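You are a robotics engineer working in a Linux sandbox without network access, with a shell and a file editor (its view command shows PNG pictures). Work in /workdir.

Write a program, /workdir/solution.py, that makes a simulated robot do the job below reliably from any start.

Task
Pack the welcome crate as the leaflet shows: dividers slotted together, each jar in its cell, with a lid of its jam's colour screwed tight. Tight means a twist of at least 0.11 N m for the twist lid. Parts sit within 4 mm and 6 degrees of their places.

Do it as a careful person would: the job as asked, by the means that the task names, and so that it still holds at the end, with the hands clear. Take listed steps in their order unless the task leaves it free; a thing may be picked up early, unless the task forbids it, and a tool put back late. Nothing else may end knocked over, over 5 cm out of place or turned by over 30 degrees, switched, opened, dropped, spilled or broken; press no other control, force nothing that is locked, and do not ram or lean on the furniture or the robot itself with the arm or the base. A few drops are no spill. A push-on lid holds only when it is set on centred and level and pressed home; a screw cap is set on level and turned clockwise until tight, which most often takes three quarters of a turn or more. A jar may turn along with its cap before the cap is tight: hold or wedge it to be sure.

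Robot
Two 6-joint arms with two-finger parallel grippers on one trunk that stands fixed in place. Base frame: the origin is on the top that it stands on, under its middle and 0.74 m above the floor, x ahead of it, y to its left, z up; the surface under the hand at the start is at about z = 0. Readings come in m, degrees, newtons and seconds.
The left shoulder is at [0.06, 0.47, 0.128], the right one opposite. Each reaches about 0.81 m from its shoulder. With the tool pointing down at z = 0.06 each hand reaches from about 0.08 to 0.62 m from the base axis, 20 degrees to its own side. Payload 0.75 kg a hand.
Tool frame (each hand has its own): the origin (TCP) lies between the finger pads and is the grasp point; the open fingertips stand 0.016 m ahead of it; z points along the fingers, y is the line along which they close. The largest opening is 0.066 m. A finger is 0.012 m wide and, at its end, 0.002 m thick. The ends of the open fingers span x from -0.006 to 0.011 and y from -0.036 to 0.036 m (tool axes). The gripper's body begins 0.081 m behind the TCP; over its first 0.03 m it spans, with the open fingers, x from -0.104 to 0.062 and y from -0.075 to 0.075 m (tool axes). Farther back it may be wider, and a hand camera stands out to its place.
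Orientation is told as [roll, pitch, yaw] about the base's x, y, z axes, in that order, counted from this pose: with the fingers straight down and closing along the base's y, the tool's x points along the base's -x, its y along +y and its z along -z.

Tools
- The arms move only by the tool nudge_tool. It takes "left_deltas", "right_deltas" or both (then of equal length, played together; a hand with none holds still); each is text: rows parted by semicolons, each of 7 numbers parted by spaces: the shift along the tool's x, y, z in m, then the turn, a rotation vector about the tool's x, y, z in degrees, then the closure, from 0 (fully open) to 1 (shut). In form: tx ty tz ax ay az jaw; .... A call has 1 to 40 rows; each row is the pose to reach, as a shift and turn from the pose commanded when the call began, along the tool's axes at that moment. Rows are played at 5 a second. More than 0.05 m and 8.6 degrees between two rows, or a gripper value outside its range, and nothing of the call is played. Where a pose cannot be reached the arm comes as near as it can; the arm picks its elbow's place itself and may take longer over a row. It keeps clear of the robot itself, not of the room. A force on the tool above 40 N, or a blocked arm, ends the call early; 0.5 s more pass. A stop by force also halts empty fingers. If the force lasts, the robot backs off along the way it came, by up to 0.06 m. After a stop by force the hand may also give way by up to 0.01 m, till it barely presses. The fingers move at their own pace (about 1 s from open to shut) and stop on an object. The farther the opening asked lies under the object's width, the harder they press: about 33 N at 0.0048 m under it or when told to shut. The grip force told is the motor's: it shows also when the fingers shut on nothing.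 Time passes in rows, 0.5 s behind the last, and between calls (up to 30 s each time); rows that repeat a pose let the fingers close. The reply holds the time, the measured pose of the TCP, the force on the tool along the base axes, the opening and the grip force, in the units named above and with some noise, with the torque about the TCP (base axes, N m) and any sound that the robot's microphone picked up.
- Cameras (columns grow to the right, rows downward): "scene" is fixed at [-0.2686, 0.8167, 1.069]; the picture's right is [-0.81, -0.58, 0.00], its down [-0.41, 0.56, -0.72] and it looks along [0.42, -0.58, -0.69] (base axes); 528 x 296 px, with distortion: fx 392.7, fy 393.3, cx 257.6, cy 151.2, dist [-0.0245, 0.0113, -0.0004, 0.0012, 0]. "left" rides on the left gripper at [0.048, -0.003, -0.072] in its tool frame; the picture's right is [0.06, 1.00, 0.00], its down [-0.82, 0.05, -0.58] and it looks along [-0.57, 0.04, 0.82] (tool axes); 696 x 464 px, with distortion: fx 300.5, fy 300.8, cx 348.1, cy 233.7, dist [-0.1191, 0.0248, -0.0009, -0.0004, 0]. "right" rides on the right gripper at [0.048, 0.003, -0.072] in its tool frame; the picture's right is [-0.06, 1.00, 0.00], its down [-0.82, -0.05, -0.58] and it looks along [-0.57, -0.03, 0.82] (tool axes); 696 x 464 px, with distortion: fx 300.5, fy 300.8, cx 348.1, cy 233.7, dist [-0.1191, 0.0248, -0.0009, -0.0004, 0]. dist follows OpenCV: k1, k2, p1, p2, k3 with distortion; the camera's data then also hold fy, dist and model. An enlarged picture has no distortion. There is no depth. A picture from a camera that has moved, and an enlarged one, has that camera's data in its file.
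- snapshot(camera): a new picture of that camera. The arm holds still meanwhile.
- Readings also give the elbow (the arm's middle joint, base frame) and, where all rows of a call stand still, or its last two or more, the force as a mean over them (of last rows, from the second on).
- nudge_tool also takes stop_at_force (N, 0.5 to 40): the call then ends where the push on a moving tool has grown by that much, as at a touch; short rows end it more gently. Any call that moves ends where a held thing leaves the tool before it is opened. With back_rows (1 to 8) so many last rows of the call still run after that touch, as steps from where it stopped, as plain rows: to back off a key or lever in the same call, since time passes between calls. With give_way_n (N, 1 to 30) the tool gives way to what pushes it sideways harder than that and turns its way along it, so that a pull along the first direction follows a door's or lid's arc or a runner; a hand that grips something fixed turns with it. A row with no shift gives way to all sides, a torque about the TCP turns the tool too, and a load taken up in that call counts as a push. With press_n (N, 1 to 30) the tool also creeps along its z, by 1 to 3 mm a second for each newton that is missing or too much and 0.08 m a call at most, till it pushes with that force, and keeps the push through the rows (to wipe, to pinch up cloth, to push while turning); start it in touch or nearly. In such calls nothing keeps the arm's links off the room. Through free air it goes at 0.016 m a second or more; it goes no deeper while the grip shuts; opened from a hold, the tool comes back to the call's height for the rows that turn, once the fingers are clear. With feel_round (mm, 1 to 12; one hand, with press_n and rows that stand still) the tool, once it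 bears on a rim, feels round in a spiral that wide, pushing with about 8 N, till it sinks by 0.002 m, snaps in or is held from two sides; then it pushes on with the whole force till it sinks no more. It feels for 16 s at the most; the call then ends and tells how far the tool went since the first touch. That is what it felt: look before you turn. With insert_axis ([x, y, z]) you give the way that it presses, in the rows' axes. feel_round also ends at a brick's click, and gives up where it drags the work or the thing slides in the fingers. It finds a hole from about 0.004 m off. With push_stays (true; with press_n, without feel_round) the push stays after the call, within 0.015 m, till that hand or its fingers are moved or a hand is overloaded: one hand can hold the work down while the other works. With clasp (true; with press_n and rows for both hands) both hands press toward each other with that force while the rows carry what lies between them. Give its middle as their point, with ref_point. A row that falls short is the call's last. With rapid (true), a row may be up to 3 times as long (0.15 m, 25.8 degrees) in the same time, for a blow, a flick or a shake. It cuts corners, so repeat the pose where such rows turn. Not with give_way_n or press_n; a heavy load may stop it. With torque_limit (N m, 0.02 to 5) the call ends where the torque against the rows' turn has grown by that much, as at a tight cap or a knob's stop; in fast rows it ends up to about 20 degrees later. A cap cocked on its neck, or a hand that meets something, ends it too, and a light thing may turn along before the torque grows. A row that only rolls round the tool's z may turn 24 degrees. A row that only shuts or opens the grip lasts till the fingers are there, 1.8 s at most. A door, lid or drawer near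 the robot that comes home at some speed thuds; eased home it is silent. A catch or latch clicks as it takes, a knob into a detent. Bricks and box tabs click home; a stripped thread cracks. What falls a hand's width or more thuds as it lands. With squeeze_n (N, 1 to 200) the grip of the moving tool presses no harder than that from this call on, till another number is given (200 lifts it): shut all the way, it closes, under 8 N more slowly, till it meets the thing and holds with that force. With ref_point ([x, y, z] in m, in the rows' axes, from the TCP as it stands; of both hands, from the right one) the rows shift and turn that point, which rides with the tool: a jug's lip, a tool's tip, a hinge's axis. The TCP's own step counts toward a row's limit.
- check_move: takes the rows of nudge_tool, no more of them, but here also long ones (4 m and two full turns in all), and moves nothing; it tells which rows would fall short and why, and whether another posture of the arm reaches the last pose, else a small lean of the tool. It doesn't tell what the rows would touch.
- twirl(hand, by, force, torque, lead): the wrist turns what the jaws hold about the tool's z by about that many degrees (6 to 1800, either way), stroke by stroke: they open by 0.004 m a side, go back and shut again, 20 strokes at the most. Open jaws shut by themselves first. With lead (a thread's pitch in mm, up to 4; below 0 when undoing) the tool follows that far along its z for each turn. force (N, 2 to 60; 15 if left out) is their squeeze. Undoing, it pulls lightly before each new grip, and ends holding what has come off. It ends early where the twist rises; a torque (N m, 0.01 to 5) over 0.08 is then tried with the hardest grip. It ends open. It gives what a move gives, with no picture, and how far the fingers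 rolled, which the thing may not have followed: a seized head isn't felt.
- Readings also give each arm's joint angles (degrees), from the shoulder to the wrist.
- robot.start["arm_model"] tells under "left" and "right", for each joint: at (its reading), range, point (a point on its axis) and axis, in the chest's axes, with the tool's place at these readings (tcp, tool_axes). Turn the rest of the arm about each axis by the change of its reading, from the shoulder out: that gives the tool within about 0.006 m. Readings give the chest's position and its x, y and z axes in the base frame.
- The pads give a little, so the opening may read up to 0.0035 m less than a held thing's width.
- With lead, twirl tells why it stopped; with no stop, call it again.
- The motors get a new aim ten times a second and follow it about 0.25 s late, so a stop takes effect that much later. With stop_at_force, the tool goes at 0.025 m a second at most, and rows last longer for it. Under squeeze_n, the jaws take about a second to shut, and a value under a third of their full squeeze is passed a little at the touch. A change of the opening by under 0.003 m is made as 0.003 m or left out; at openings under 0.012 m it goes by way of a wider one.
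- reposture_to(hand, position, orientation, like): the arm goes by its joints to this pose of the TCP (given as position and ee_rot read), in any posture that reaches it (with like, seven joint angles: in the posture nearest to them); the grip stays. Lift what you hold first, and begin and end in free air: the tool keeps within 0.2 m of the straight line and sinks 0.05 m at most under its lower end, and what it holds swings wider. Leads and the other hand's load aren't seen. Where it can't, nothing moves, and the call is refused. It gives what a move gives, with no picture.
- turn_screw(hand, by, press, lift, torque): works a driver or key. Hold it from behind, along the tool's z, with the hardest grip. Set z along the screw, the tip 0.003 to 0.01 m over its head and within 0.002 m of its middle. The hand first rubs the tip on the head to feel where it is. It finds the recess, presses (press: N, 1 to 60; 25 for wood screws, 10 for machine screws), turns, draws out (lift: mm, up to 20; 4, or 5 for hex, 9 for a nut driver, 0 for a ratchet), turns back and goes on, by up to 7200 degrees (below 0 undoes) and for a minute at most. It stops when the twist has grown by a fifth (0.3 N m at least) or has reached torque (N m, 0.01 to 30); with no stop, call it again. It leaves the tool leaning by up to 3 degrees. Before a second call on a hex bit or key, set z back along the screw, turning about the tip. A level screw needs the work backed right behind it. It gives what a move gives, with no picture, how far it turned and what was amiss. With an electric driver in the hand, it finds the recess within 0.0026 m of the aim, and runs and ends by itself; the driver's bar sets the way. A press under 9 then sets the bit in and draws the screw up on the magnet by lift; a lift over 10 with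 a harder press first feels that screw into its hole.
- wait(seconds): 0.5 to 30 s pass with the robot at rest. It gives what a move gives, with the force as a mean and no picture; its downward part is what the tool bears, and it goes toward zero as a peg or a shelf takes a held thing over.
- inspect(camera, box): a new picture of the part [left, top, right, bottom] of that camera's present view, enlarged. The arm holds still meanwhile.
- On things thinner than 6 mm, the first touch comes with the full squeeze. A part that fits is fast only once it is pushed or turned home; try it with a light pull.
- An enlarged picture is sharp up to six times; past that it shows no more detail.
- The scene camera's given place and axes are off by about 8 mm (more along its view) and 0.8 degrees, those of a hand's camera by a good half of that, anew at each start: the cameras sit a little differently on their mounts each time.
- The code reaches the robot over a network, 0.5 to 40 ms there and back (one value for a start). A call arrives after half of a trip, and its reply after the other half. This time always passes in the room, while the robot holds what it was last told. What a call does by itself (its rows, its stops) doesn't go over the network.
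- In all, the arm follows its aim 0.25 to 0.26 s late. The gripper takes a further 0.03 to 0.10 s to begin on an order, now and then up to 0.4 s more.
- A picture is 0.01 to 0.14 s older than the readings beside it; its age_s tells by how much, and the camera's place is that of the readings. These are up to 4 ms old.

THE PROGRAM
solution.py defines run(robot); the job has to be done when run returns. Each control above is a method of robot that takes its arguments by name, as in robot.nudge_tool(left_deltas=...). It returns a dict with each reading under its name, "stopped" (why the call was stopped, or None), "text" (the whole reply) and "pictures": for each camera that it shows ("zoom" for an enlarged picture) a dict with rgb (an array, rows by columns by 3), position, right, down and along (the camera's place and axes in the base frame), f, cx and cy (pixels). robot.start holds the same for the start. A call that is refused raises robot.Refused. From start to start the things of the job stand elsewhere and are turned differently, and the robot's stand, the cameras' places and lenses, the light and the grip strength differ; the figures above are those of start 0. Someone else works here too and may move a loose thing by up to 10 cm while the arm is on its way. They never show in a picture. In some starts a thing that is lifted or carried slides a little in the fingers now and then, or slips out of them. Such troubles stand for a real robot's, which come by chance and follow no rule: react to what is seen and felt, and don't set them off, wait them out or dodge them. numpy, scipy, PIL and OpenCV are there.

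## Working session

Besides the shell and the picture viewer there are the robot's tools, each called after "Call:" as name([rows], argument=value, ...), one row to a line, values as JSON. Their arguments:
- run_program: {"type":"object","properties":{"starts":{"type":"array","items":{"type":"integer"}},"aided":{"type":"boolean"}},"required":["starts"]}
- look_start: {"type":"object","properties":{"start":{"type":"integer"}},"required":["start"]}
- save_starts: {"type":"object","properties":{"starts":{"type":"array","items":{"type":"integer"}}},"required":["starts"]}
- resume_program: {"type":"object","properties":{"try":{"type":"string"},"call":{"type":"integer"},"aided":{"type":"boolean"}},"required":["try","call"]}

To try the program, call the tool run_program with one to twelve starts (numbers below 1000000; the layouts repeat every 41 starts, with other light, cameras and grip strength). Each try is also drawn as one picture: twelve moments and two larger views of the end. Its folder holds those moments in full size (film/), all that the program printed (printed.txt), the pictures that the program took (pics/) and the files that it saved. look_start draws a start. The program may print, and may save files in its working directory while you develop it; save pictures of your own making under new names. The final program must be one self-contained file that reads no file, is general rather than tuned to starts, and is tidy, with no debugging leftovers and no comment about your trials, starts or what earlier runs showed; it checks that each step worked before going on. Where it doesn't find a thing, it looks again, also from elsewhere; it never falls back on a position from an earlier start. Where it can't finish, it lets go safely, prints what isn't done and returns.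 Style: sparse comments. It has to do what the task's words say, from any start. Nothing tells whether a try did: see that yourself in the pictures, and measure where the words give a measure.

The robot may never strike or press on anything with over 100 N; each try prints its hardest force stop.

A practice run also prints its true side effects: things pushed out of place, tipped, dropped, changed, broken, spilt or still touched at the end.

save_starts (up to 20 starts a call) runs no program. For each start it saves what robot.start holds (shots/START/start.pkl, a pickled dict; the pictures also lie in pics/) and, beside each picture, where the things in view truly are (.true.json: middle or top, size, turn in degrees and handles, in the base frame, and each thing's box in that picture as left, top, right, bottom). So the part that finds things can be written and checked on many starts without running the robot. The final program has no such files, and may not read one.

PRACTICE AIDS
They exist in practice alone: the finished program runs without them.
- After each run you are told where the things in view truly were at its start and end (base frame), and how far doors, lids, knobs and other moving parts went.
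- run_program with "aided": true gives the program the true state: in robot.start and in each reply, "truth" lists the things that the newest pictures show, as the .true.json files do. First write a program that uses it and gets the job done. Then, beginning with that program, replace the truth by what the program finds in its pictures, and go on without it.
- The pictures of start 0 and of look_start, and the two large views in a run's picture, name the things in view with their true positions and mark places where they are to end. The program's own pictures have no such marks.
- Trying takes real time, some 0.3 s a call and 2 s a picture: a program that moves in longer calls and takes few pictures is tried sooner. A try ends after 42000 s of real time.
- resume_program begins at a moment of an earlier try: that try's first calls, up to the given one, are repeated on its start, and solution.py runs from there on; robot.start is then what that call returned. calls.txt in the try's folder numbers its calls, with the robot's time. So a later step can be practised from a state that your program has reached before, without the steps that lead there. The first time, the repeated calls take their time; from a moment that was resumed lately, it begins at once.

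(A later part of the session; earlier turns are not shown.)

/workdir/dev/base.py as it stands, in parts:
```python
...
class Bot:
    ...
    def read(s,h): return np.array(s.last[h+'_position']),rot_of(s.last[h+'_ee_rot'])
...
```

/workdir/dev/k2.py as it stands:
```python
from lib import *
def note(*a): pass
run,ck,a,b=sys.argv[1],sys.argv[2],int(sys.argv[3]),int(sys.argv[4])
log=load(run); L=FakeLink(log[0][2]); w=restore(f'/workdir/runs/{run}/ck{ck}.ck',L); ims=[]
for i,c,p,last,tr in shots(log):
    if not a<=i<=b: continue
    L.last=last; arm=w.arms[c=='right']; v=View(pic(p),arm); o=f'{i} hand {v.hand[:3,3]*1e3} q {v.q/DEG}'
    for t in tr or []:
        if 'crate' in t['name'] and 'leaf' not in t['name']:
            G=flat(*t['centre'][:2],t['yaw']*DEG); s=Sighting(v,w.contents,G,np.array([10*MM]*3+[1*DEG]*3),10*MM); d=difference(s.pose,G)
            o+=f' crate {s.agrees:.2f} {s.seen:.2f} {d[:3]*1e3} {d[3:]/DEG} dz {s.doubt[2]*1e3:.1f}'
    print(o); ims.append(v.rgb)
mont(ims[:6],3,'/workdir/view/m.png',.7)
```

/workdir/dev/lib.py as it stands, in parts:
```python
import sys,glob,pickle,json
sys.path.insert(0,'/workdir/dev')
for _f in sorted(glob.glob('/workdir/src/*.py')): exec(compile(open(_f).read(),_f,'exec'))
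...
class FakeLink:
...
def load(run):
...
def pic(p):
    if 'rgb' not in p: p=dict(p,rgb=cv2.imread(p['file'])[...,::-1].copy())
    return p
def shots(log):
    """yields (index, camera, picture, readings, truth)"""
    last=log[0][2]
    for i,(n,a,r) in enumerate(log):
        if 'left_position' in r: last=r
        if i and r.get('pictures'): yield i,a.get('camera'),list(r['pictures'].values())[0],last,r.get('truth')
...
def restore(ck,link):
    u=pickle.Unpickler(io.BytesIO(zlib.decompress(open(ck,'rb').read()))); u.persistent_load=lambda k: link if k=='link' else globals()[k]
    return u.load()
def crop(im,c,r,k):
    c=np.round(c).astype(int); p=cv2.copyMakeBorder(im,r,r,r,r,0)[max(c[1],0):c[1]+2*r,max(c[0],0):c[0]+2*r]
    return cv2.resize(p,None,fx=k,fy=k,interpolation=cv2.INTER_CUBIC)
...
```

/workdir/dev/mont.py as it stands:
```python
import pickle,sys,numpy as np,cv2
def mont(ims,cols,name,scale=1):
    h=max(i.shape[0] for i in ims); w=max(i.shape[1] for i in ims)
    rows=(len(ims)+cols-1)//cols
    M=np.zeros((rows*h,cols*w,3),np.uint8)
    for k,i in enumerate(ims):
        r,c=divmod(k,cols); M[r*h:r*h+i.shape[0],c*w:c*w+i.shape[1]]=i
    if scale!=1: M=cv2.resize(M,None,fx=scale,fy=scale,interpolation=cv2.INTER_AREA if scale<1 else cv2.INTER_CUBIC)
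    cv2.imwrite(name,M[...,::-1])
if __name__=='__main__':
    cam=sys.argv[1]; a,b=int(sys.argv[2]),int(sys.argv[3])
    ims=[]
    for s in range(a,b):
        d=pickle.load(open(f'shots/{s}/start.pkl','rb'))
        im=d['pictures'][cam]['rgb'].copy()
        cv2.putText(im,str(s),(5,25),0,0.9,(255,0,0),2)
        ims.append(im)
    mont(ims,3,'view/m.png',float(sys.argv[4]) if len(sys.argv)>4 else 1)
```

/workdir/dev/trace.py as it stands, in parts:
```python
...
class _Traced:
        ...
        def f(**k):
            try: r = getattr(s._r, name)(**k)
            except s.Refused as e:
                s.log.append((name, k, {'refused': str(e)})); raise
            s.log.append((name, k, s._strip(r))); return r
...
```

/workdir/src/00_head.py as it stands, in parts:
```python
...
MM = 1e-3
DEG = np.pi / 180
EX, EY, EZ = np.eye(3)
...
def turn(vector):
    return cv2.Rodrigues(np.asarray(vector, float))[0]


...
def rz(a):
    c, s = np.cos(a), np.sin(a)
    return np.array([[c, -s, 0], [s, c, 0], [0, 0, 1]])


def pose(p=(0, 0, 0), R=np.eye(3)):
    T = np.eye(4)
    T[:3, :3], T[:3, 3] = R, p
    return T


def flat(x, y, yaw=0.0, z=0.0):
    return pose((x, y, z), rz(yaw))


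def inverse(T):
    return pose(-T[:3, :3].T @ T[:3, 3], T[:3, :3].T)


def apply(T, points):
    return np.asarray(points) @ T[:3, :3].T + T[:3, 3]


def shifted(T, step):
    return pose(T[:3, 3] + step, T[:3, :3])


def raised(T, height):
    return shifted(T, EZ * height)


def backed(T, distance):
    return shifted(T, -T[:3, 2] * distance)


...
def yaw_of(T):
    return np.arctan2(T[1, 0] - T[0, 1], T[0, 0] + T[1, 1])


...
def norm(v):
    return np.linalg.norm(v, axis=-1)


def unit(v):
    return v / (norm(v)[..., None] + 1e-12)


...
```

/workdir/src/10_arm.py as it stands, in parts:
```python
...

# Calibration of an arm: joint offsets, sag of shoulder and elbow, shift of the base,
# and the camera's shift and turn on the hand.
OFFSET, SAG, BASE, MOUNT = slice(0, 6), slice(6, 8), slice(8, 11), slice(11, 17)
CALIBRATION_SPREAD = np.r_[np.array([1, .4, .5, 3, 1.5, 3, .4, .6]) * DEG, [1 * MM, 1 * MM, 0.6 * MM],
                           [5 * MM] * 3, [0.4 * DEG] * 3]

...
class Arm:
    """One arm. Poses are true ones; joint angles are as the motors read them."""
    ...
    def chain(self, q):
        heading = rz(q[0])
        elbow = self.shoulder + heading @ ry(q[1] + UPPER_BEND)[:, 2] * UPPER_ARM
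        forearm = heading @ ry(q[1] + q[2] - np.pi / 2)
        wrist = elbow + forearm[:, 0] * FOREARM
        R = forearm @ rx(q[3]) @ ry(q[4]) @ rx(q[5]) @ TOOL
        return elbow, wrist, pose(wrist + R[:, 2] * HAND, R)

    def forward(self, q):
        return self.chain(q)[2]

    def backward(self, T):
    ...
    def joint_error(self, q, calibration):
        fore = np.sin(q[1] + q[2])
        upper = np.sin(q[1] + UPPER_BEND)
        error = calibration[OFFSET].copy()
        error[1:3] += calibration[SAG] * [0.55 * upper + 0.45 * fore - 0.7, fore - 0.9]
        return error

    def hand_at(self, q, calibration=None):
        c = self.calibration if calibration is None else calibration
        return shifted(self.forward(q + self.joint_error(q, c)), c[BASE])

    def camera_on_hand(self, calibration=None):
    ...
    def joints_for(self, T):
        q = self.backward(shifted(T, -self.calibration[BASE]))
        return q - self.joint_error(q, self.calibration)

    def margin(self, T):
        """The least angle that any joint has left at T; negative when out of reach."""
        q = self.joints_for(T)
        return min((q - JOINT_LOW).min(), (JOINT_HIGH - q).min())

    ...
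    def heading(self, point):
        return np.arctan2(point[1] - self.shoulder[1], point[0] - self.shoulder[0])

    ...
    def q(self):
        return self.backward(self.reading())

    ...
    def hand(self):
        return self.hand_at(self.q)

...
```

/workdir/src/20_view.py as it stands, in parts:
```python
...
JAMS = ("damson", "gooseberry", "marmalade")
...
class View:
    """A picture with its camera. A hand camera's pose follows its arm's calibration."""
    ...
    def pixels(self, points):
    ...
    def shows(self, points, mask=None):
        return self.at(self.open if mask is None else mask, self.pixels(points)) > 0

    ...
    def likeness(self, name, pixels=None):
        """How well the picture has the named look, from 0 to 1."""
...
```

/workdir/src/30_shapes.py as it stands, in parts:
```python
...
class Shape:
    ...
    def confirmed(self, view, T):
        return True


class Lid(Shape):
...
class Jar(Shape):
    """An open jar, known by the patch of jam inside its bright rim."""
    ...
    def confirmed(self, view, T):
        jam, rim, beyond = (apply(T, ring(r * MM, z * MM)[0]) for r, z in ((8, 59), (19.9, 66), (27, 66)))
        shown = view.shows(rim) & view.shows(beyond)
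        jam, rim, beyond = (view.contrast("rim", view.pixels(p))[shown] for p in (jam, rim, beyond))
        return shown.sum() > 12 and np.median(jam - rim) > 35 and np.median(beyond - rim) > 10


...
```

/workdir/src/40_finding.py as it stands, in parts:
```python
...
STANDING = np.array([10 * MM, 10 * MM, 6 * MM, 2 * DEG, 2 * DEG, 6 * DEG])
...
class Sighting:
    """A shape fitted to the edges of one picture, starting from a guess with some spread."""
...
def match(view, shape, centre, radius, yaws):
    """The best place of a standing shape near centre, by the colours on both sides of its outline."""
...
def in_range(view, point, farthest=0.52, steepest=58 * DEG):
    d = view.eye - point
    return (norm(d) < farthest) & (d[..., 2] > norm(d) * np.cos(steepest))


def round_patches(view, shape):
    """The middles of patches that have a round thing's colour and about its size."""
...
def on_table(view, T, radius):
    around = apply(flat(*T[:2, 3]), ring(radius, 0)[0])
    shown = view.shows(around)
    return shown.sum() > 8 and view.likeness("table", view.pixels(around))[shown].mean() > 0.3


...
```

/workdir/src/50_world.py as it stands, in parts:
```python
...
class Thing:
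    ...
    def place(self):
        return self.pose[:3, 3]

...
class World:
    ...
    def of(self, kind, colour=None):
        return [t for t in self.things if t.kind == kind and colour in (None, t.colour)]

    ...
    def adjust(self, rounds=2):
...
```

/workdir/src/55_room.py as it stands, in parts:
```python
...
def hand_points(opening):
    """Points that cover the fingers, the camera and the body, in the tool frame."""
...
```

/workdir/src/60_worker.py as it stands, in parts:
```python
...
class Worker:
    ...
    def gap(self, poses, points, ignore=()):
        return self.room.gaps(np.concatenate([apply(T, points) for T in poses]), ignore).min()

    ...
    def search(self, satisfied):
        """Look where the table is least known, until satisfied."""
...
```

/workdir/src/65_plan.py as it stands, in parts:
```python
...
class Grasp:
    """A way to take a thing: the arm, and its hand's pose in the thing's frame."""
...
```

View /workdir/view/m.png

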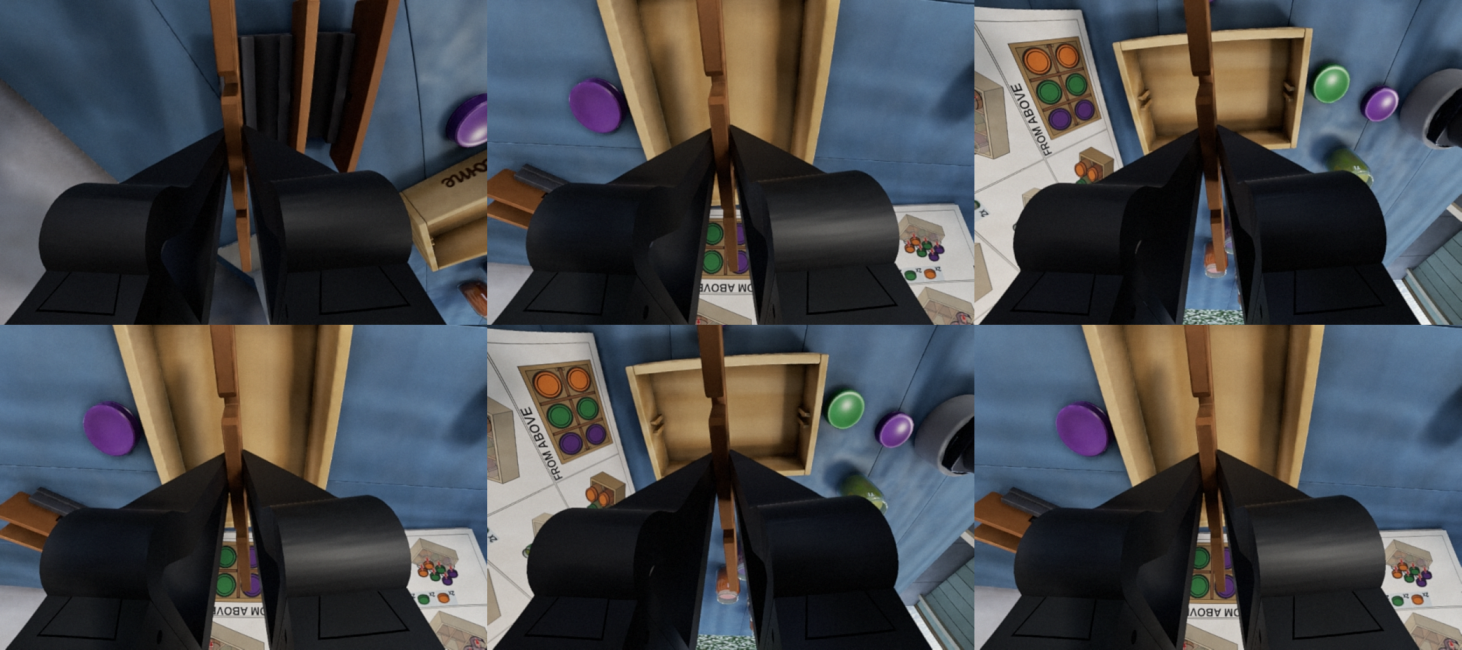

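```bash
cd /workdir && python dev/k2.py 021_start29 336 345 420 | cut -c1-60 | head -3; grep -h "in hand jar" runs/021_start29/notes.txt | cut -c1-150 | head -5; python - <<'EOF'
import sys; sys.path.insert(0,'/workdir/dev')
from lib import *
log=load('021_start29')
for i in list(range(349,366)):
    r=log[i][2]; t=[t for t in r.get('truth') or [] if 'damson' in t['name']]
    print(i,log[i][0],r.get('left_position'),r.get('left_grip_width'),[(u['centre'],u['tilt']) for u in t if norm(np.subtract(u['centre'][:2],(.405,.279)))>.01])
EOF
```

```text
345 hand [441.01 510.46 108.78] q [  7.54   8.48 101.94  -3.
354 hand [440.77 510.66  98.43] q [  7.58   9.04 103.28  -3.
357 hand [200.9   74.78 155.97] q [-68.92  12.21  87.46  -3.
[354] in hand jar 1.00 0.96 [-0.19 -0.05  2.4 ] [ 0.04 -0.2   0.  ] doubt [1.69 0.82 0.84 0.69 1.48 0.99] w 41.2 TRUE [-6.5 -2.2  0.2] tilt 0
[357] in hand jar 1.00 0.96 [-0.31 -0.04  2.46] [ 0.02 -0.28  0.  ] doubt [1.69 0.82 0.83 0.69 1.48 0.99] w 41.2 TRUE [-2.7  7.   5.7] tilt 1
[403] in hand jar 1.00 0.96 [-0.19 -0.04  2.29] [-0.03 -0.29  0.  ] doubt [1.69 0.81 0.82 0.68 1.48 0.99] w 41.2 TRUE [-3.2  5.6  5.4] tilt 0
[455] in hand jar 1.00 0.93 [-0.16 -0.01  1.84] [-0.04 -0.25  0.  ] doubt [1.69 0.83 0.88 0.69 1.49 0.99] w 41.2 TRUE [-3.5  5.8  4.4] tilt 0
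[508] in hand jar 1.00 0.96 [-0.12  0.02  1.72] [-0.05 -0.25  0.  ] doubt [1.69 0.82 0.87 0.69 1.49 0.99] w 41.2 TRUE [-3.1  5.9  4.9] tilt 0
349 nudge_tool [0.4496, 0.5105, 0.0765] 0.0412 [([0.447, 0.51, 0.033], 0)]
350 wait [0.4496, 0.5106, 0.0765] 0.0412 [([0.447, 0.51, 0.033], 0)]
351 nudge_tool [0.4488, 0.5105, 0.1011] 0.0412 [([0.446, 0.51, 0.057], 0)]
352 wait [0.4487, 0.5105, 0.1016] 0.0412 [([0.446, 0.51, 0.058], 0)]
353 wait [0.4487, 0.5105, 0.1016] 0.0412 [([0.446, 0.51, 0.058], 0)]
354 snapshot None None [([0.446, 0.51, 0.058], 0)]
355 nudge_tool [0.2016, 0.0685, 0.1593] 0.0412 [([0.208, 0.076, 0.111], 1)]
356 wait [0.2016, 0.0685, 0.159] 0.0412 [([0.208, 0.076, 0.11], 1)]
357 snapshot None None [([0.208, 0.076, 0.11], 1)]
358 nudge_tool [0.2019, 0.0695, 0.1303] 0.0412 [([0.208, 0.077, 0.082], 1)]
359 nudge_tool [0.202, 0.0696, 0.1234] 0.0412 [([0.208, 0.077, 0.075], 0)]
360 nudge_tool [0.2021, 0.0696, 0.1165] 0.0412 [([0.208, 0.077, 0.067], 0)]
361 nudge_tool [0.2021, 0.0693, 0.1069] 0.0412 [([0.208, 0.077, 0.058], 0)]
362 nudge_tool [0.2021, 0.0696, 0.0945] 0.0412 [([0.208, 0.077, 0.046], 0)]
363 nudge_tool [0.2024, 0.0696, 0.0876] 0.0414 [([0.208, 0.077, 0.039], 0)]
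364 nudge_tool [0.2025, 0.0695, 0.0877] 0.0414 [([0.208, 0.077, 0.039], 0)]
365 nudge_tool [0.2026, 0.07, 0.1289] 0.0414 [([0.208, 0.077, 0.08], 0)]
```

View /workdir/view/m.png

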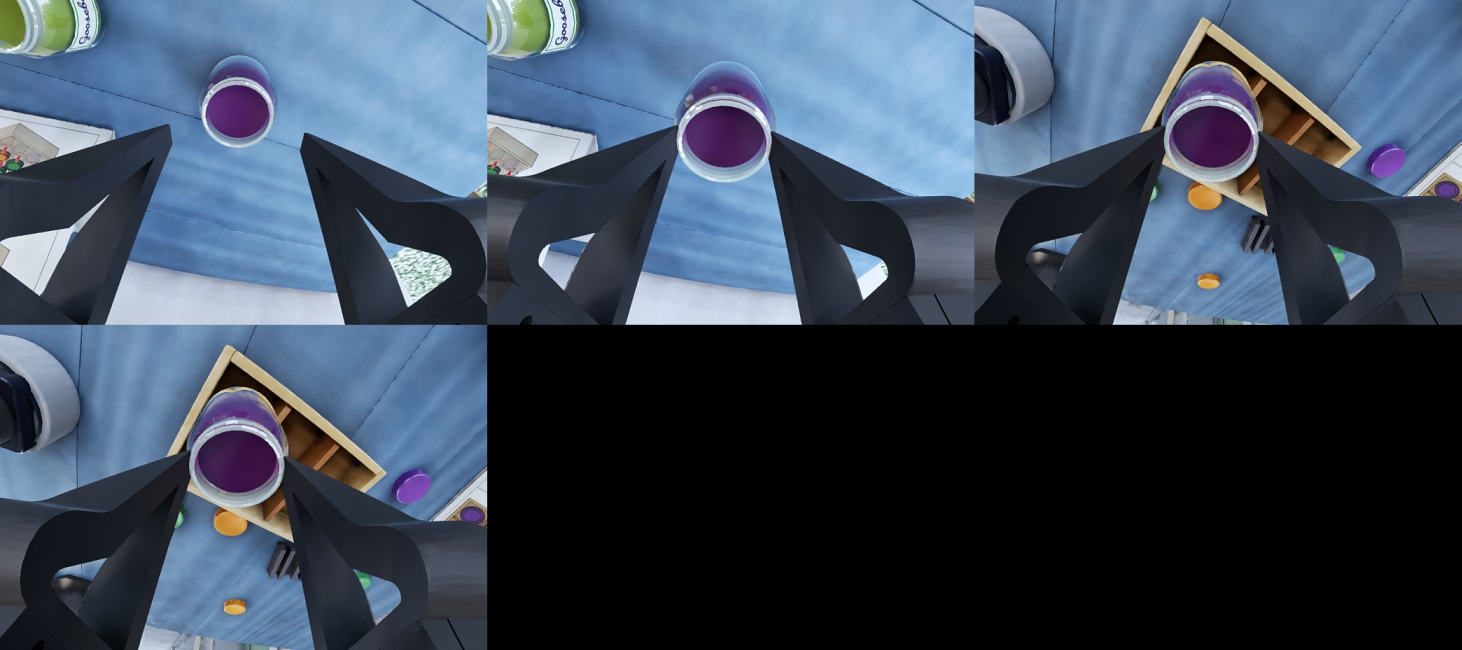

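```bash
cd /workdir && cat > dev/k3.py <<'EOF'
from lib import *
import lib
def note(*a): pass
N0=len(CALIBRATION_SPREAD); S0=CALIBRATION_SPREAD.copy()
EXT={'none':[], 'tilt':[.5*DEG]*2,'gain':[.01]*6,'ecc':[.4*DEG]*12,'ecc2':[.3*DEG]*12,'load':[.3*DEG]*2,'len':[1.5*MM]*3,'skew':[.3*DEG]*4}
mode=[]
def hand_at(self,q,calibration=None):
    c=self.calibration if calibration is None else calibration
    e=self.joint_error(q,c); k=N0; P={}
    for m in mode: P[m]=c[k:k+len(EXT[m])]; k+=len(EXT[m])
    if 'gain' in P: e=e+P['gain']*(q-[0,.4,1.2,0,1.4,0])
    if 'ecc' in P: e=e+P['ecc'][:6]*np.sin(q)+P['ecc'][6:]*np.cos(q)
    if 'ecc2' in P: e=e+P['ecc2'][:6]*np.sin(2*q)+P['ecc2'][6:]*np.cos(2*q)
    el,wr,T=self.chain(q+e)
    if 'len' in P: T=shifted(T,unit(el-self.shoulder)*P['len'][0]+unit(wr-el)*P['len'][1]+T[:3,2]*P['len'][2])
    if 'skew' in P:
        h=rz(q[0])[:,0]
        for p,ax,a in((wr,T[:3,0],P['skew'][3]),(el,np.cross(unit(wr-el),rz(q[0])[:,1]),P['skew'][2]),(el,unit(el-self.shoulder),P['skew'][1]),(self.shoulder,h,P['skew'][0])): T=pose(p)@pose(R=turn(ax*a))@pose(-p)@T
    if 'tilt' in P: p=self.shoulder*[1,1,0]; T=pose(p)@pose(R=turn([*P['tilt'],0]))@pose(-p)@T
    return shifted(T,c[BASE])
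Arm.hand_at=hand_at
def last(run): return sorted(glob.glob(f'/workdir/runs/{run}/ck*.ck'),key=lambda f:int(f.split('ck')[-2][:-1]))[-1]
if __name__=='__main__':
  for run in sys.argv[2:]:
    log=load(run); o=run[4:]
    for mode in [m.split('+') for m in sys.argv[1].split(',')]:
        lib.CALIBRATION_SPREAD=np.r_[S0,sum((EXT[m] for m in mode),[])]
        w=restore(last(run),FakeLink(log[0][2])); w.world.slopes={}
        for a in w.arms: a.calibration=np.r_[a.calibration,np.zeros(len(lib.CALIBRATION_SPREAD)-N0)]
        w.world.adjust(3); w.world.adjust(1)
        E=np.array([s.error for t in w.world.things+w.world.former for s in t.sightings])
        o+=f" {'+'.join(mode)} {np.sum(16*np.log1p(E**2/16)):.0f}"
        if mode==['tilt']: o+=str(np.round(np.r_[w.arms[0].calibration[N0:],w.arms[1].calibration[N0:]]/DEG,1))
    print(o,'n',len(E),flush=True)
EOF
(python dev/k3.py none,tilt,gain,ecc,ecc2,len,skew 021_start29 021_start32 021_start36 021_start5 > /tmp/a.txt 2>&1 &) ; python dev/k3.py none,tilt,gain,ecc,ecc2,len,skew 021_start10 021_start12 021_start16 021_start20; sleep 8; cat /tmp/a.txt
```

```text
start10 none 390 tilt 386[-0.1  0.   0.2 -0.1] gain 385 ecc 381 ecc2 378 len 390 skew 376 n 124
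start12 none 455 tilt 436[ 0.   0.3 -0.1  0.3] gain 449 ecc 448 ecc2 448 len 447 skew 455 n 114
start16 none 373 tilt 355[-0.1 -0.1 -0.1  0.3] gain 368 ecc 366 ecc2 363 len 366 skew 355 n 112
start20 none 439 tilt 241[-0.1  0.5 -0.1 -0.5] gain 415 ecc 391 ecc2 383 len 427 skew 379 n 110
start29 none 459 tilt 366[ 0.4 -0.4 -0.  -0.2] gain 438 ecc 418 ecc2 410 len 420 skew 432 n 83
start32 none 412 tilt 391[ 0.1 -0.   0.   0.2] gain 400 ecc 393 ecc2 390 len 404 skew 406 n 122
start36 none 476 tilt 427[ 0.5  0.1 -0.2 -0.1] gain 453 ecc 448 ecc2 449 len 449 skew 461 n 126
start5 none 472 tilt 422[-0.1 -0.   0.2  0.2] gain 460 ecc 457 ecc2 460 len 465 skew 448 n 119
```

```bash
cd /workdir && python - <<'EOF'
p='dev/k3.py'; s=open(p).read()
s=s.replace("'load':[.3*DEG]*2,","'base':[4*MM]*3,'j':[1*DEG]*2,")
s=s.replace("    if 'tilt' in P:","    if 'base' in P: T=shifted(T,P['base'])\n    if 'tilt' in P:").replace("    if 'gain' in P:","    if 'j' in P: e=e+np.r_[0,P['j'],0,0,0]\n    if 'gain' in P:")
s=s.replace("        if mode==['tilt']:","""        T=[t for t in log[0][2]['truth'] if 'jar' in t['name'] or 'lid' in t['name']]
        D=[min(norm(np.subtract(u['centre'][:2],t.place[:2])) for u in T) for t in w.world.former if t.kind in('jar','lid')]
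        o+='(%.1f)'%(np.median(D)*1e3)
        if mode==['tilt','base']: o+=str(np.round(np.r_[w.arms[0].calibration[N0+2:],w.arms[1].calibration[N0+2:]]*1e3))
        if mode==['xtilt']:""")
open(p,'w').write(s)
EOF
M=none,tilt,tilt+base,tilt+j,tilt+gain,tilt+ecc,tilt+len,tilt+skew
(python dev/k3.py $M 021_start29 021_start32 021_start36 021_start5 > /tmp/a.txt 2>&1 &) ; python dev/k3.py $M 021_start10 021_start12 021_start16 021_start20 | sed 's/tilt+/+/g'; sleep 8; sed 's/tilt+/+/g' /tmp/a.txt
```

```text
start10 none 390(4.6) tilt 386(4.7) +base 384(3.7)[-1.  1.  1.  1. -1. -1.] +j 386(4.7) +gain 380(5.1) +ecc 376(5.0) +len 385(4.7) +skew 371(4.8) n 124
start12 none 455(1.7) tilt 436(1.6) +base 434(1.7)[-2.  0.  2.  2. -0.  1.] +j 435(1.6) +gain 431(2.1) +ecc 428(1.9) +len 428(1.6) +skew 428(1.7) n 114
start16 none 373(3.6) tilt 355(3.7) +base 354(3.8)[ 0.  0.  1. -0. -0. -0.] +j 354(3.6) +gain 351(3.9) +ecc 344(4.0) +len 343(3.5) +skew 349(3.5) n 112
start20 none 439(2.4) tilt 241(2.6) +base 241(2.5)[-0. -0.  1.  0.  0.  0.] +j 240(2.6) +gain 228(3.3) +ecc 221(3.5) +len 232(2.8) +skew 238(2.7) n 110
start29 none 459(8.1) tilt 366(6.7) +base 364(6.6)[ 0. -1.  1. -0.  1. -1.] +j 365(6.8) +gain 350(6.4) +ecc 342(6.5) +len 346(6.7) +skew 361(6.7) n 83
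start32 none 412(5.4) tilt 391(5.2) +base 391(5.4)[-0.  1.  1.  0. -1. -0.] +j 390(5.2) +gain 384(5.2) +ecc 375(5.4) +len 384(5.2) +skew 391(5.3) n 122
start36 none 476(3.6) tilt 427(3.1) +base 426(3.2)[-2. -2.  1.  2.  2. -0.] +j 427(3.1) +gain 410(3.0) +ecc 399(2.9) +len 413(3.0) +skew 421(3.4) n 126
start5 none 472(4.3) tilt 422(4.2) +base 421(3.9)[ 0.  1.  1. -0. -1.  0.] +j 422(4.2) +gain 413(3.7) +ecc 407(4.2) +len 416(4.5) +skew 414(4.3) n 119
```

```bash
cd /workdir
python - <<'EOF'
p='/workdir/src/10_arm.py'; s=open(p).read()
s=s.replace('''# Calibration of an arm: joint offsets, sag of shoulder and elbow, shift of the base,
# and the camera's shift and turn on the hand.
OFFSET, SAG, BASE, MOUNT = slice(0, 6), slice(6, 8), slice(8, 11), slice(11, 17)
CALIBRATION_SPREAD = np.r_[np.array([1, .4, .5, 3, 1.5, 3, .4, .6]) * DEG, [1 * MM, 1 * MM, 0.6 * MM],
                           [5 * MM] * 3, [0.4 * DEG] * 3]''','''# Calibration of an arm: joint offsets, sag of shoulder and elbow, shift of the base,
# the camera's shift and turn on the hand, and the tilt of the base.
OFFSET, SAG, BASE, MOUNT, TILT = slice(0, 6), slice(6, 8), slice(8, 11), slice(11, 17), slice(17, 19)
CALIBRATION_SPREAD = np.r_[np.array([1, .4, .5, 3, 1.5, 3, .4, .6]) * DEG, [1.5 * MM, 1.5 * MM, 1 * MM],
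                           [5 * MM] * 3, [0.4 * DEG] * 3, [0.35 * DEG] * 2]''')
s=s.replace('''    def hand_at(self, q, calibration=None):
        c = self.calibration if calibration is None else calibration
        return shifted(self.forward(q + self.joint_error(q, c)), c[BASE])
''','''    def footing(self, calibration):
        """The move from where the base is said to be to where it is."""
        foot, R = self.shoulder * [1, 1, 0], turn([*calibration[TILT], 0])
        return pose(foot - R @ foot + calibration[BASE], R)

    def hand_at(self, q, calibration=None):
        c = self.calibration if calibration is None else calibration
        return self.footing(c) @ self.forward(q + self.joint_error(q, c))
''')
s=s.replace("q = self.backward(shifted(T, -self.calibration[BASE]))","q = self.backward(inverse(self.footing(self.calibration)) @ T)")
open(p,'w').write(s)
p='/workdir/dev/lib.py'; s=open(p).read()
s=s.replace("    return u.load()\n","""    w=u.load()
    for a in w.arms:
        if len(a.calibration)<len(CALIBRATION_SPREAD): a.calibration=np.r_[a.calibration,np.zeros(len(CALIBRATION_SPREAD)-len(a.calibration))]; w.world.slopes={}
    return w
""")
open(p,'w').write(s)
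EOF
for s in 32 16; do grep -B3 -A4 "TROUBLE.*slipped" runs/021_start$s/notes.txt | cut -c1-150; done; grep -h -B2 CUT runs/021_start{10,20,5}/notes.txt | cut -c1-120 | grep -v "^--" | head -24
```

```text
[251] grab jar left 0 [-0.01  0.1  -0.27] width 41.7
[254] in hand jar 0.96 1.00 [-0.28 -0.03  1.21] [ 0.07  0.23 -0.  ] doubt [1.69 0.82 0.85 0.69 1.48 0.99] w 41.7 TRUE [-8.1 -0.9  0.3] tilt 0
[255] CUT ['stopped in row 5 (left hand): the held thing left the tool; the commanded pose is now the measured one'] [329.6  395.91 178.16]
[255] TROUBLE damson jar it slipped out of the fingers
[255] ===== damson jar t 385.4
[260] search left [0.37 0.29 0.25] 12048.591385837815
[264] measure jar 1.00 1.00 [0.08 0.58 0.18] -1.9211955459209176e-19 doubt [0.25 0.28 3.98]
[268] measure jar 1.00 1.00 [0.12 0.2  0.06] -5.1092908313152713e-20 doubt [0.24 0.28 3.98]
[380] grab jar left 0 [0.37 0.29 0.57] width 41.4
[384] in hand jar 0.96 0.93 [0.1  0.03 0.54] [ 0.06  0.21 -0.  ] doubt [1.69 0.83 0.97 0.69 1.49 0.99] w 41.4 TRUE [3.2 1.  0.1] tilt 0
[385] CUT ['stopped in row 5 (left hand): the held thing left the tool; the commanded pose is now the measured one'] [214.11 348.37 175.91]
[385] TROUBLE marmalade jar it slipped out of the fingers
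[385] ===== marmalade jar t 511.5
[390] search left [0.18 0.26 0.25] 11407.90483549362
[394] measure jar 1.00 1.00 [-2.25  0.33  0.47] -9.143923672842641e-19 doubt [0.25 0.28 3.98]
[398] measure jar 1.00 1.00 [-1.27  0.38  0.29] -1.01098421587427e-18 doubt [0.25 0.28 3.98]
[648]   tighten 268 twist 0.151 0.22 [-1.12  0.34  0.65] Fz 33.0 14 TRUE lid [ 0.  0. 30.] t0 jar y-95 rel 62
[653] top [0.5  0.13 0.65] Fz 37.8 w 37.1
[654] CUT ['stopped in row 2 (left hand): the force on the tool passed its limit at 40 N (the readings are from after th
[703]   tighten 292 twist 0.170 0.28 [-1.45 -0.42 -0.43] Fz 26.9 14 TRUE lid [ 0.  0. 30.] t0 jar y85 rel 38
[704]   tighten 300 twist 0.170 0.25 [-1.84 -0.72 -0.42] Fz 25.2 16 TRUE lid [ 0.  0. 30.] t0 jar y77 rel 38
[705] CUT ['stopped in row 3 (right hand): the force on the tool passed its limit at 40 N (the readings are from after t
[705]   tighten 308 twist -0.118 -0.07 [-2.14  0.19 -0.02] Fz 3.4 18 TRUE lid [ 0.  0. 30.] t0 jar y71 rel 37
[714] CUT ['stopped in row 2 (right hand): the force on the tool passed its limit at 40 N (the readings are from after t
[714] top [ 0.15 -0.11 -0.2 ] Fz 6.4 w 37.0
[720] CUT ['stopped in row 2 (right hand): the force on the tool passed its limit at 40 N (the readings are from after t
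[738]   tighten 284 twist 0.105 0.2 [ 0.32 -0.49  1.34] Fz 23.2 12 TRUE lid [ 0.  0. 30.] t0 jar y28 rel 139
[739]   tighten 292 twist 0.159 0.24 [ 0.62 -0.28  1.36] Fz 23.1 14 TRUE lid [ 0.  0. 30.] t0 jar y23 rel 142
[740] CUT ['stopped in row 3 (right hand): the force on the tool passed its limit at 40 N (the readings are from after t
[740]   tighten 300 twist -0.128 -0.09 [ 0.83 -0.28  1.27] Fz 1.5 16 TRUE lid [ 0.  0. 30.] t0 jar y20 rel 142
[751] top [ 0.63 -0.49  1.24] Fz 18.4 w 37.1
[752] CUT ['stopped in row 3 (right hand): the force on the tool passed its limit at 40 N (the readings are from after t
[752]   tighten 308 twist -0.093 -0.02 [0.72 0.72 1.09] Fz 3.6 16 TRUE lid [ 0.  0. 30.] t0 jar y14 rel 142
[761] top [ 0.22 -0.29  1.35] Fz 25.2 w 36.9
[762] CUT ['stopped in row 3 (right hand): the force on the tool passed its limit at 40 N (the readings are from after t
```

```bash
cd /workdir && grep -B9 -m1 "TROUBLE" runs/021_start24/notes.txt | cut -c1-140; echo; grep -B7 -m1 "TROUBLE" runs/021_start5/notes.txt | cut -c1-140; echo; python - <<'EOF'
import re,glob,numpy as np
for f in sorted(glob.glob('/workdir/runs/02[01]*/notes.txt')):
    prev=None;o=''
    for l in open(f):
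        m=re.search(r'\[(\d+)\] in hand (\w+) (\S+) \S+ \[(.*?)\] \[(.*?)\].*TRUE \[(.*?)\] tilt (\d+)',l)
        if ' grab ' in l: prev=None
        if m:
            z=float(m.group(6).split()[2]); t=int(m.group(7)); v=float(m.group(4).split()[2])
            if abs(z)>2.6 or t>2 or abs(v)>2.5: o+=f' {m.group(1)}:{m.group(2)[:3]} z{z:.0f}/{v:.0f} t{t}'
    print(f.split('/')[-2],o[:330])
EOF
```

```text
[135]   lower [ 0.15 -0.94 -1.86] Fz -4.8
[136]   lower [-0.55 -0.25 -2.35] Fz 4.1
[137]   lower [-0.45 -0.35 -1.84] Fz 5.9
[138]   lower [-0.25 -0.35 -2.43] Fz 5.5
[139]   lower [-0.44 -0.45 -0.22] Fz 10.4
[142] in hand divider 0.79 0.48 [-0.36 -0.24 -0.26] [ 0.87 -0.77  0.3 ] doubt [1.9  0.04 0.63 0.13 0.41 0.07] w 5.2 TRUE [-0.3  0.9 -0.4] ti
[142] measure crate 1.00 0.20 [ 0.16 -0.26 -0.23] 0.08283835408799443 doubt [7.65 2.33 0.11]
[142] seat [-2.   -1.19 -0.24] F [7.2, 14.6, 4.1]
[145] LOST crate wood [ 0.11 -0.05  0.  ]
[145] TROUBLE divider 1 the crate is no longer where it was

[133]   lower [-0.79 -0.42  0.03] Fz -6.5
[134]   lower [0.71 0.85 2.34] Fz 2.4
[135]   lower [1.12 1.92 3.89] Fz 5.7
[136]   lower [0.72 1.23 1.16] Fz -1.6
[137]   lower [1.18 1.17 2.98] Fz 6.5
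[138]   lower [1.59 1.2  4.86] Fz 12.3
[139]   lower [1.59 1.2  4.86] Fz 11.0
[140] TROUBLE divider 1 the divider did not go home

020_start14  389:jar z0/7 t0
020_start7 
021_start10 
021_start12 
021_start16  68:div z3/2 t1 88:div z3/1 t0
021_start20  122:div z3/0 t1 290:jar z-1/-3 t1 294:jar z-3/-4 t1 307:jar z-3/-3 t1
021_start24 
021_start29  357:jar z6/2 t1 403:jar z5/2 t0 455:jar z4/2 t0 508:jar z5/2 t0 558:jar z5/2 t0 609:jar z4/1 t0 630:jar z3/1 t0 634:jar z4/1 t0 645:jar z3/1 t0
021_start32 
021_start36 
021_start37  374:jar z3/2 t0 389:jar z3/2 t0 450:jar z-3/-1 t0 465:jar z2/3 t0
021_start38 
021_start5  120:div z-3/0 t0 143:div z-1/2 t5 340:jar z-4/-3 t1 344:jar z-4/-3 t2 353:jar z-5/-3 t1
021_start9  173:div z5/-0 t1 197:div z5/-0 t0 217:div z5/-0 t0 238:div z5/-0 t0 262:div z5/-0 t0 287:div z6/1 t0 308:div z5/1 t0
```

```bash
cd /workdir && cat > dev/k4.py <<'EOF'
from lib import *
def note(*a): pass
ims=[]
for run in sys.argv[1:]:
    log=load(run); L=FakeLink(log[0][2]); ck=sorted(glob.glob(f'/workdir/runs/{run}/ck*.ck'),key=lambda f:int(f.split('ck')[-2][:-1]))[0]
    w=restore(ck,L); T=[t for t in log[0][2]['truth'] if 'jar' in t['name'] or 'lid' in t['name']]
    miss=[t for t in T if min(norm(np.subtract(t['centre'][:2],u.place[:2])) for u in w.world.things)>.025]
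    extra=[(u.kind,u.place[:2]) for u in w.world.things if not u.shape.period and min(norm(np.subtract(t['centre'][:2],u.place[:2])) for t in T)>.025]
    print(run,'missed',[(t['name'][-12:],t['centre'][:2]) for t in miss],'extra',extra,'leaflet',None if w.room.leaflet is None else (w.room.leaflet[:2,3],round(yaw_of(w.room.leaflet)/DEG)))
    for t in miss:
        k=0
        for i,c,p,last,tr in list(shots(log))[:40]:
            L.last=last; v=View(pic(p),w.arms[c=='right']); P=np.array(t['centre'])
            if v.shows([P])[0] and in_range(v,P) and k<4:
                sh=Jar([j for j in JAMS if j in t['name']][0]) if 'jar' in t['name'] else max((Lid(j) for j in JAMS),key=lambda s:v.likeness(s.colour,v.pixels([P]))[0])
                sc,G=match(v,sh,P,.012,[0]); s=Sighting(v,sh,G,STANDING,3*MM); k+=1
                print('  ',i,'patch',any(norm((q-P)[:2])<.04 for q in round_patches(v,sh)),'score %.2f'%sc,'table',on_table(v,G,.045),'agree %.2f seen %.2f'%(s.agrees,s.seen),sh.confirmed(v,s.pose))
                ims.append(crop(v.rgb,v.pixels(P),60,2))
if ims: mont(ims,6,'/workdir/view/m.png')
EOF
python dev/k4.py 021_start{9,29,36,38,32,24,10,37,20,16,12,5}
```

```text
021_start9 missed [('erry jam jar', [0.18, 0.299])] extra [] leaflet (array([0.56, 0.14]), 3)
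   21 patch True score 0.24 table True agree 0.36 seen 1.00 False
   24 patch True score 0.24 table True agree 0.37 seen 1.00 False
   101 patch True score 0.93 table True agree 0.93 seen 1.00 True
021_start29 missed [('armalade jar', [0.133, 0.596]), ('twist lid', [0.373, -0.317])] extra [] leaflet (array([0.64, 0.21]), 6)
   80 patch False score 0.25 table True agree 0.83 seen 1.00 False
   130 patch False score 0.26 table True agree 0.77 seen 1.00 False
   35 patch True score 0.67 table True agree 1.00 seen 0.69 True
   85 patch False score 0.01 table True agree 0.96 seen 1.00 True
   104 patch True score 0.99 table True agree 1.00 seen 1.00 True
   121 patch True score 0.47 table True agree 1.00 seen 0.56 True
021_start36 missed [('erry jam jar', [0.135, 0.335]), ('twist lid', [0.688, -0.099])] extra [] leaflet (array([0.61, 0.18]), -3)
   21 patch True score 0.29 table True agree 0.15 seen 1.00 False
   24 patch True score 0.27 table True agree 0.75 seen 1.00 False
   152 patch False score 0.21 table True agree 0.23 seen 1.00 False
   82 patch True score 1.00 table True agree 1.00 seen 1.00 True
021_start38 missed [] extra [] leaflet (array([-0.2 , -0.18]), 0)
021_start32 missed [] extra [] leaflet (array([0.6 , 0.15]), 0)
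021_start24 missed [] extra [] leaflet (array([0.64, 0.25]), 2)
021_start10 missed [] extra [] leaflet (array([0.66, 0.19]), 0)
021_start37 missed [] extra [] leaflet (array([ 0.66, -0.03]), 2)
021_start20 missed [] extra [] leaflet (array([0.67, 0.08]), 0)
021_start16 missed [] extra [] leaflet (array([0.67, 0.14]), 0)
021_start12 missed [('twist lid', [0.166, -0.577])] extra [] leaflet (array([ 0.66, -0.08]), -3)
   29 patch True score 0.67 table True agree 0.87 seen 0.79 True
   73 patch True score 0.78 table True agree 1.00 seen 0.83 True
021_start5 missed [] extra [] leaflet (array([0.66, 0.04]), 0)
```

View /workdir/view/m.png

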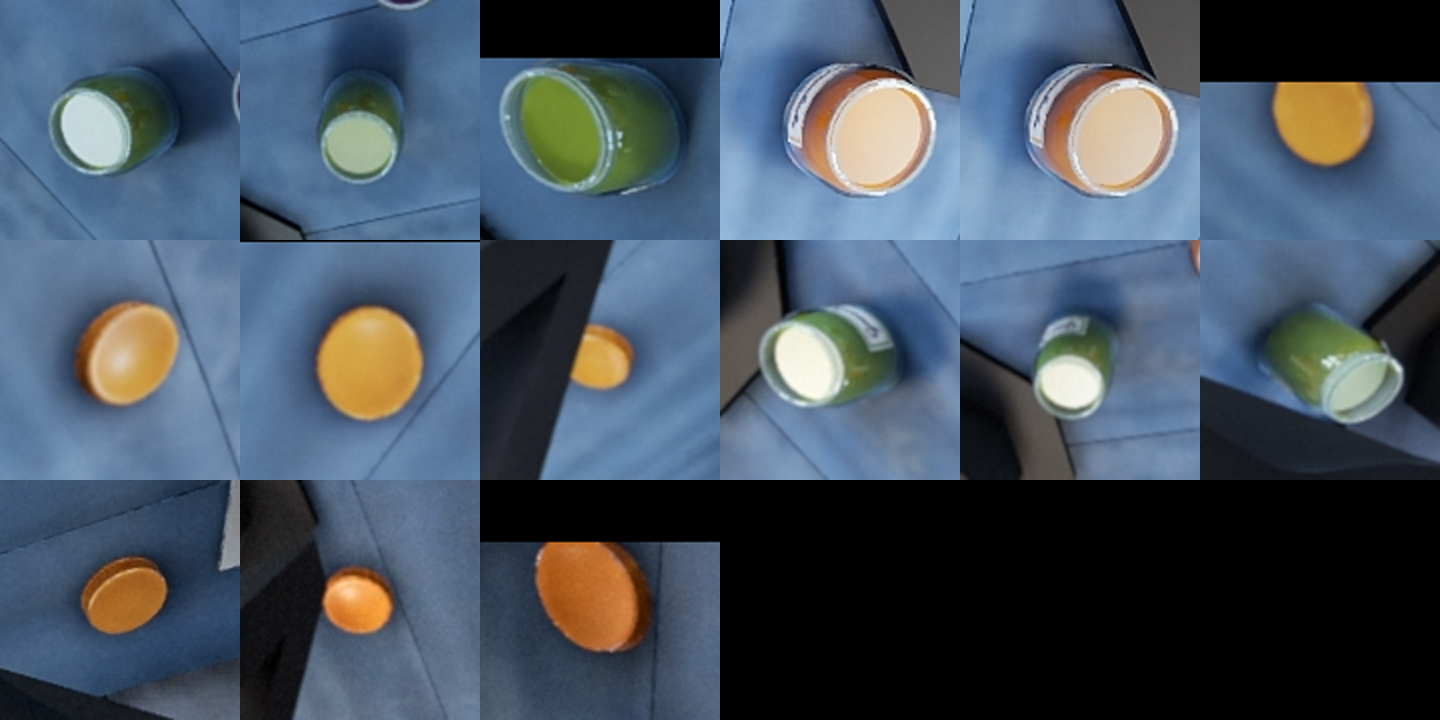

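```bash
cd /workdir
python - <<'EOF'
import re,glob,numpy as np
D=[];fin=[]
for f in sorted(glob.glob('/workdir/runs/021*/notes.txt')):
    last=None
    for l in open(f):
        if 'lid on' in l:
            m=re.search(r'rel (\d+)',l); r0=int(m.group(1)) if m else None; j0=int(re.search(r'jar y(\S+)',l).group(1)) if m else 0; n=0
        m=re.search(r'tighten (\d+) twist (\S+) (\S+).*Fz (\S+) (\d+).*jar y(\S+) rel (\d+)',l)
        if m and r0 is not None:
            n+=1; last=((int(m.group(7))-r0)%360,n,(j0-int(m.group(6)))%360); 
            if float(m.group(2))>0: D.append((last[0],float(m.group(2)),float(m.group(4)),int(m.group(5))))
        if 'done' in l and 'lid' in l[:40] and last: fin.append(last); last=None
D=np.array(D)
for a,b in((240,254),(254,258),(258,262),(262,265),(265,268),(268,275)):
    d=D[(D[:,0]>=a)&(D[:,0]<b)]; print(a,b,len(d),np.percentile(d[:,1],[5,50,95]).round(2) if len(d) else '')
for F in(10,12,14,16,18):
    d=D[(D[:,3]==F)&(D[:,0]>=268)]
    if len(d): print('press',F,len(d),'twist',np.percentile(d[:,1],[5,50,95]).round(2),'Fz',np.percentile(d[:,2],[5,50,95]).round())
fin=np.array(fin); print('final',sorted(fin[:,0].tolist())); print('steps',sorted(fin[:,1].tolist())); print('jar spin',np.percentile(fin[:,2],[10,50,90,100]))
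EOF
cat > dev/k5.py <<'EOF'
from lib import *
from k3 import last
import importlib
EOF
python - <<'EOF'
import sys; sys.path.insert(0,'/workdir/dev')
from lib import *
def note(*a): pass
run='021_start36'; log=load(run); L=FakeLink(log[0][2]); ck=sorted(glob.glob(f'/workdir/runs/{run}/ck*.ck'),key=lambda f:int(f.split('ck')[-2][:-1]))[-1]
w=restore(ck,L); t=w.world.of('lid')[0]; a=w.arms[1]; print(t.place,a.shoulder,norm((t.place-a.shoulder)[:2]))
for lean in(40,45,50,-40,-45,-50):
    g=Grasp(a,EZ*.0095,a.heading(t.place)+np.pi*(lean<0),lean,.062,.0005); T=t.pose@flat(0,0,-yaw_of(t.pose))@g.local; P=hand_points(.062)
    print(lean,a.margin(T)/DEG,a.margin(raised(T,.025))/DEG,'low',apply(T,P)[:,2].min()*1e3,'gap',w.gap([T,raised(T,.03),backed(T,.04)],P,[t])*1e3,a.joints_for(T)/DEG)
EOF
```

```text
240 254 16 [0.01 0.04 0.1 ]
254 258 42 [0.05 0.09 0.14]
258 262 22 [0.07 0.12 0.15]
262 265 35 [0.11 0.13 0.17]
265 268 18 [0.12 0.16 0.19]
268 275 147 [0.12 0.2  0.31]
press 12 83 twist [0.11 0.18 0.25] Fz [20. 25. 31.]
press 14 49 twist [0.15 0.22 0.33] Fz [23. 28. 34.]
press 16 14 twist [0.17 0.21 0.26] Fz [23. 30. 37.]
press 18 1 twist [0.2 0.2 0.2] Fz [22. 22. 22.]
final [268, 269, 269, 269, 269, 269, 269, 269, 269, 269, 269, 269, 270, 270, 270, 270, 270, 270, 270, 270, 270, 270, 270, 270, 270, 270, 270, 270, 270, 270, 270, 270, 270, 270, 270, 271, 271, 271, 271, 271, 271, 271, 271, 271, 271, 271, 271, 271, 271, 271, 271, 271, 271]
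steps [3, 4, 4, 4, 4, 4, 4, 4, 4, 4, 4, 4, 4, 4, 4, 4, 4, 5, 5, 5, 5, 5, 5, 5, 5, 5, 5, 5, 5, 5, 5, 5, 5, 5, 6, 6, 6, 6, 6, 7, 7, 7, 7, 7, 8, 8, 8, 10, 10, 12, 14, 14, 16]
jar spin [10.  19.  35.8 58. ]
[ 0.68 -0.1   0.  ] [ 0.06 -0.47  0.13] 0.7249521718290312
40 4.867785213666785 6.264916195623581 low 1.3899394914847554 gap -2.2768328266887723 [30.56 61.13 37.97  0.96 39.07  2.32]
45 8.71709449889522 10.617273389105561 low 1.1207846429394097 gap 7.92761034284873 [30.55 57.28 48.05  1.02 27.84  2.26]
50 5.877208624222955 8.766198920391334 low 0.9154006827698652 gap 9.068184037390521 [30.55 55.02 55.27  1.14 17.88  2.14]
-40 -14.322457915189414 -14.33383281532238 low 5.021689486213701 gap 5.652963368945614 [ 30.56  60.86  38.63   0.96  38.68 182.32]
-45 -14.256767249759003 -14.27638480091296 low 2.782485578727803 gap 5.823782222492809 [ 30.55  57.13  48.49   1.02  27.55 182.26]
-50 -14.132238083342472 -14.174749019250278 low -9.486821385711972 gap 6.047639638705922 [ 30.55  54.93  55.61   1.15  17.63 182.13]
```

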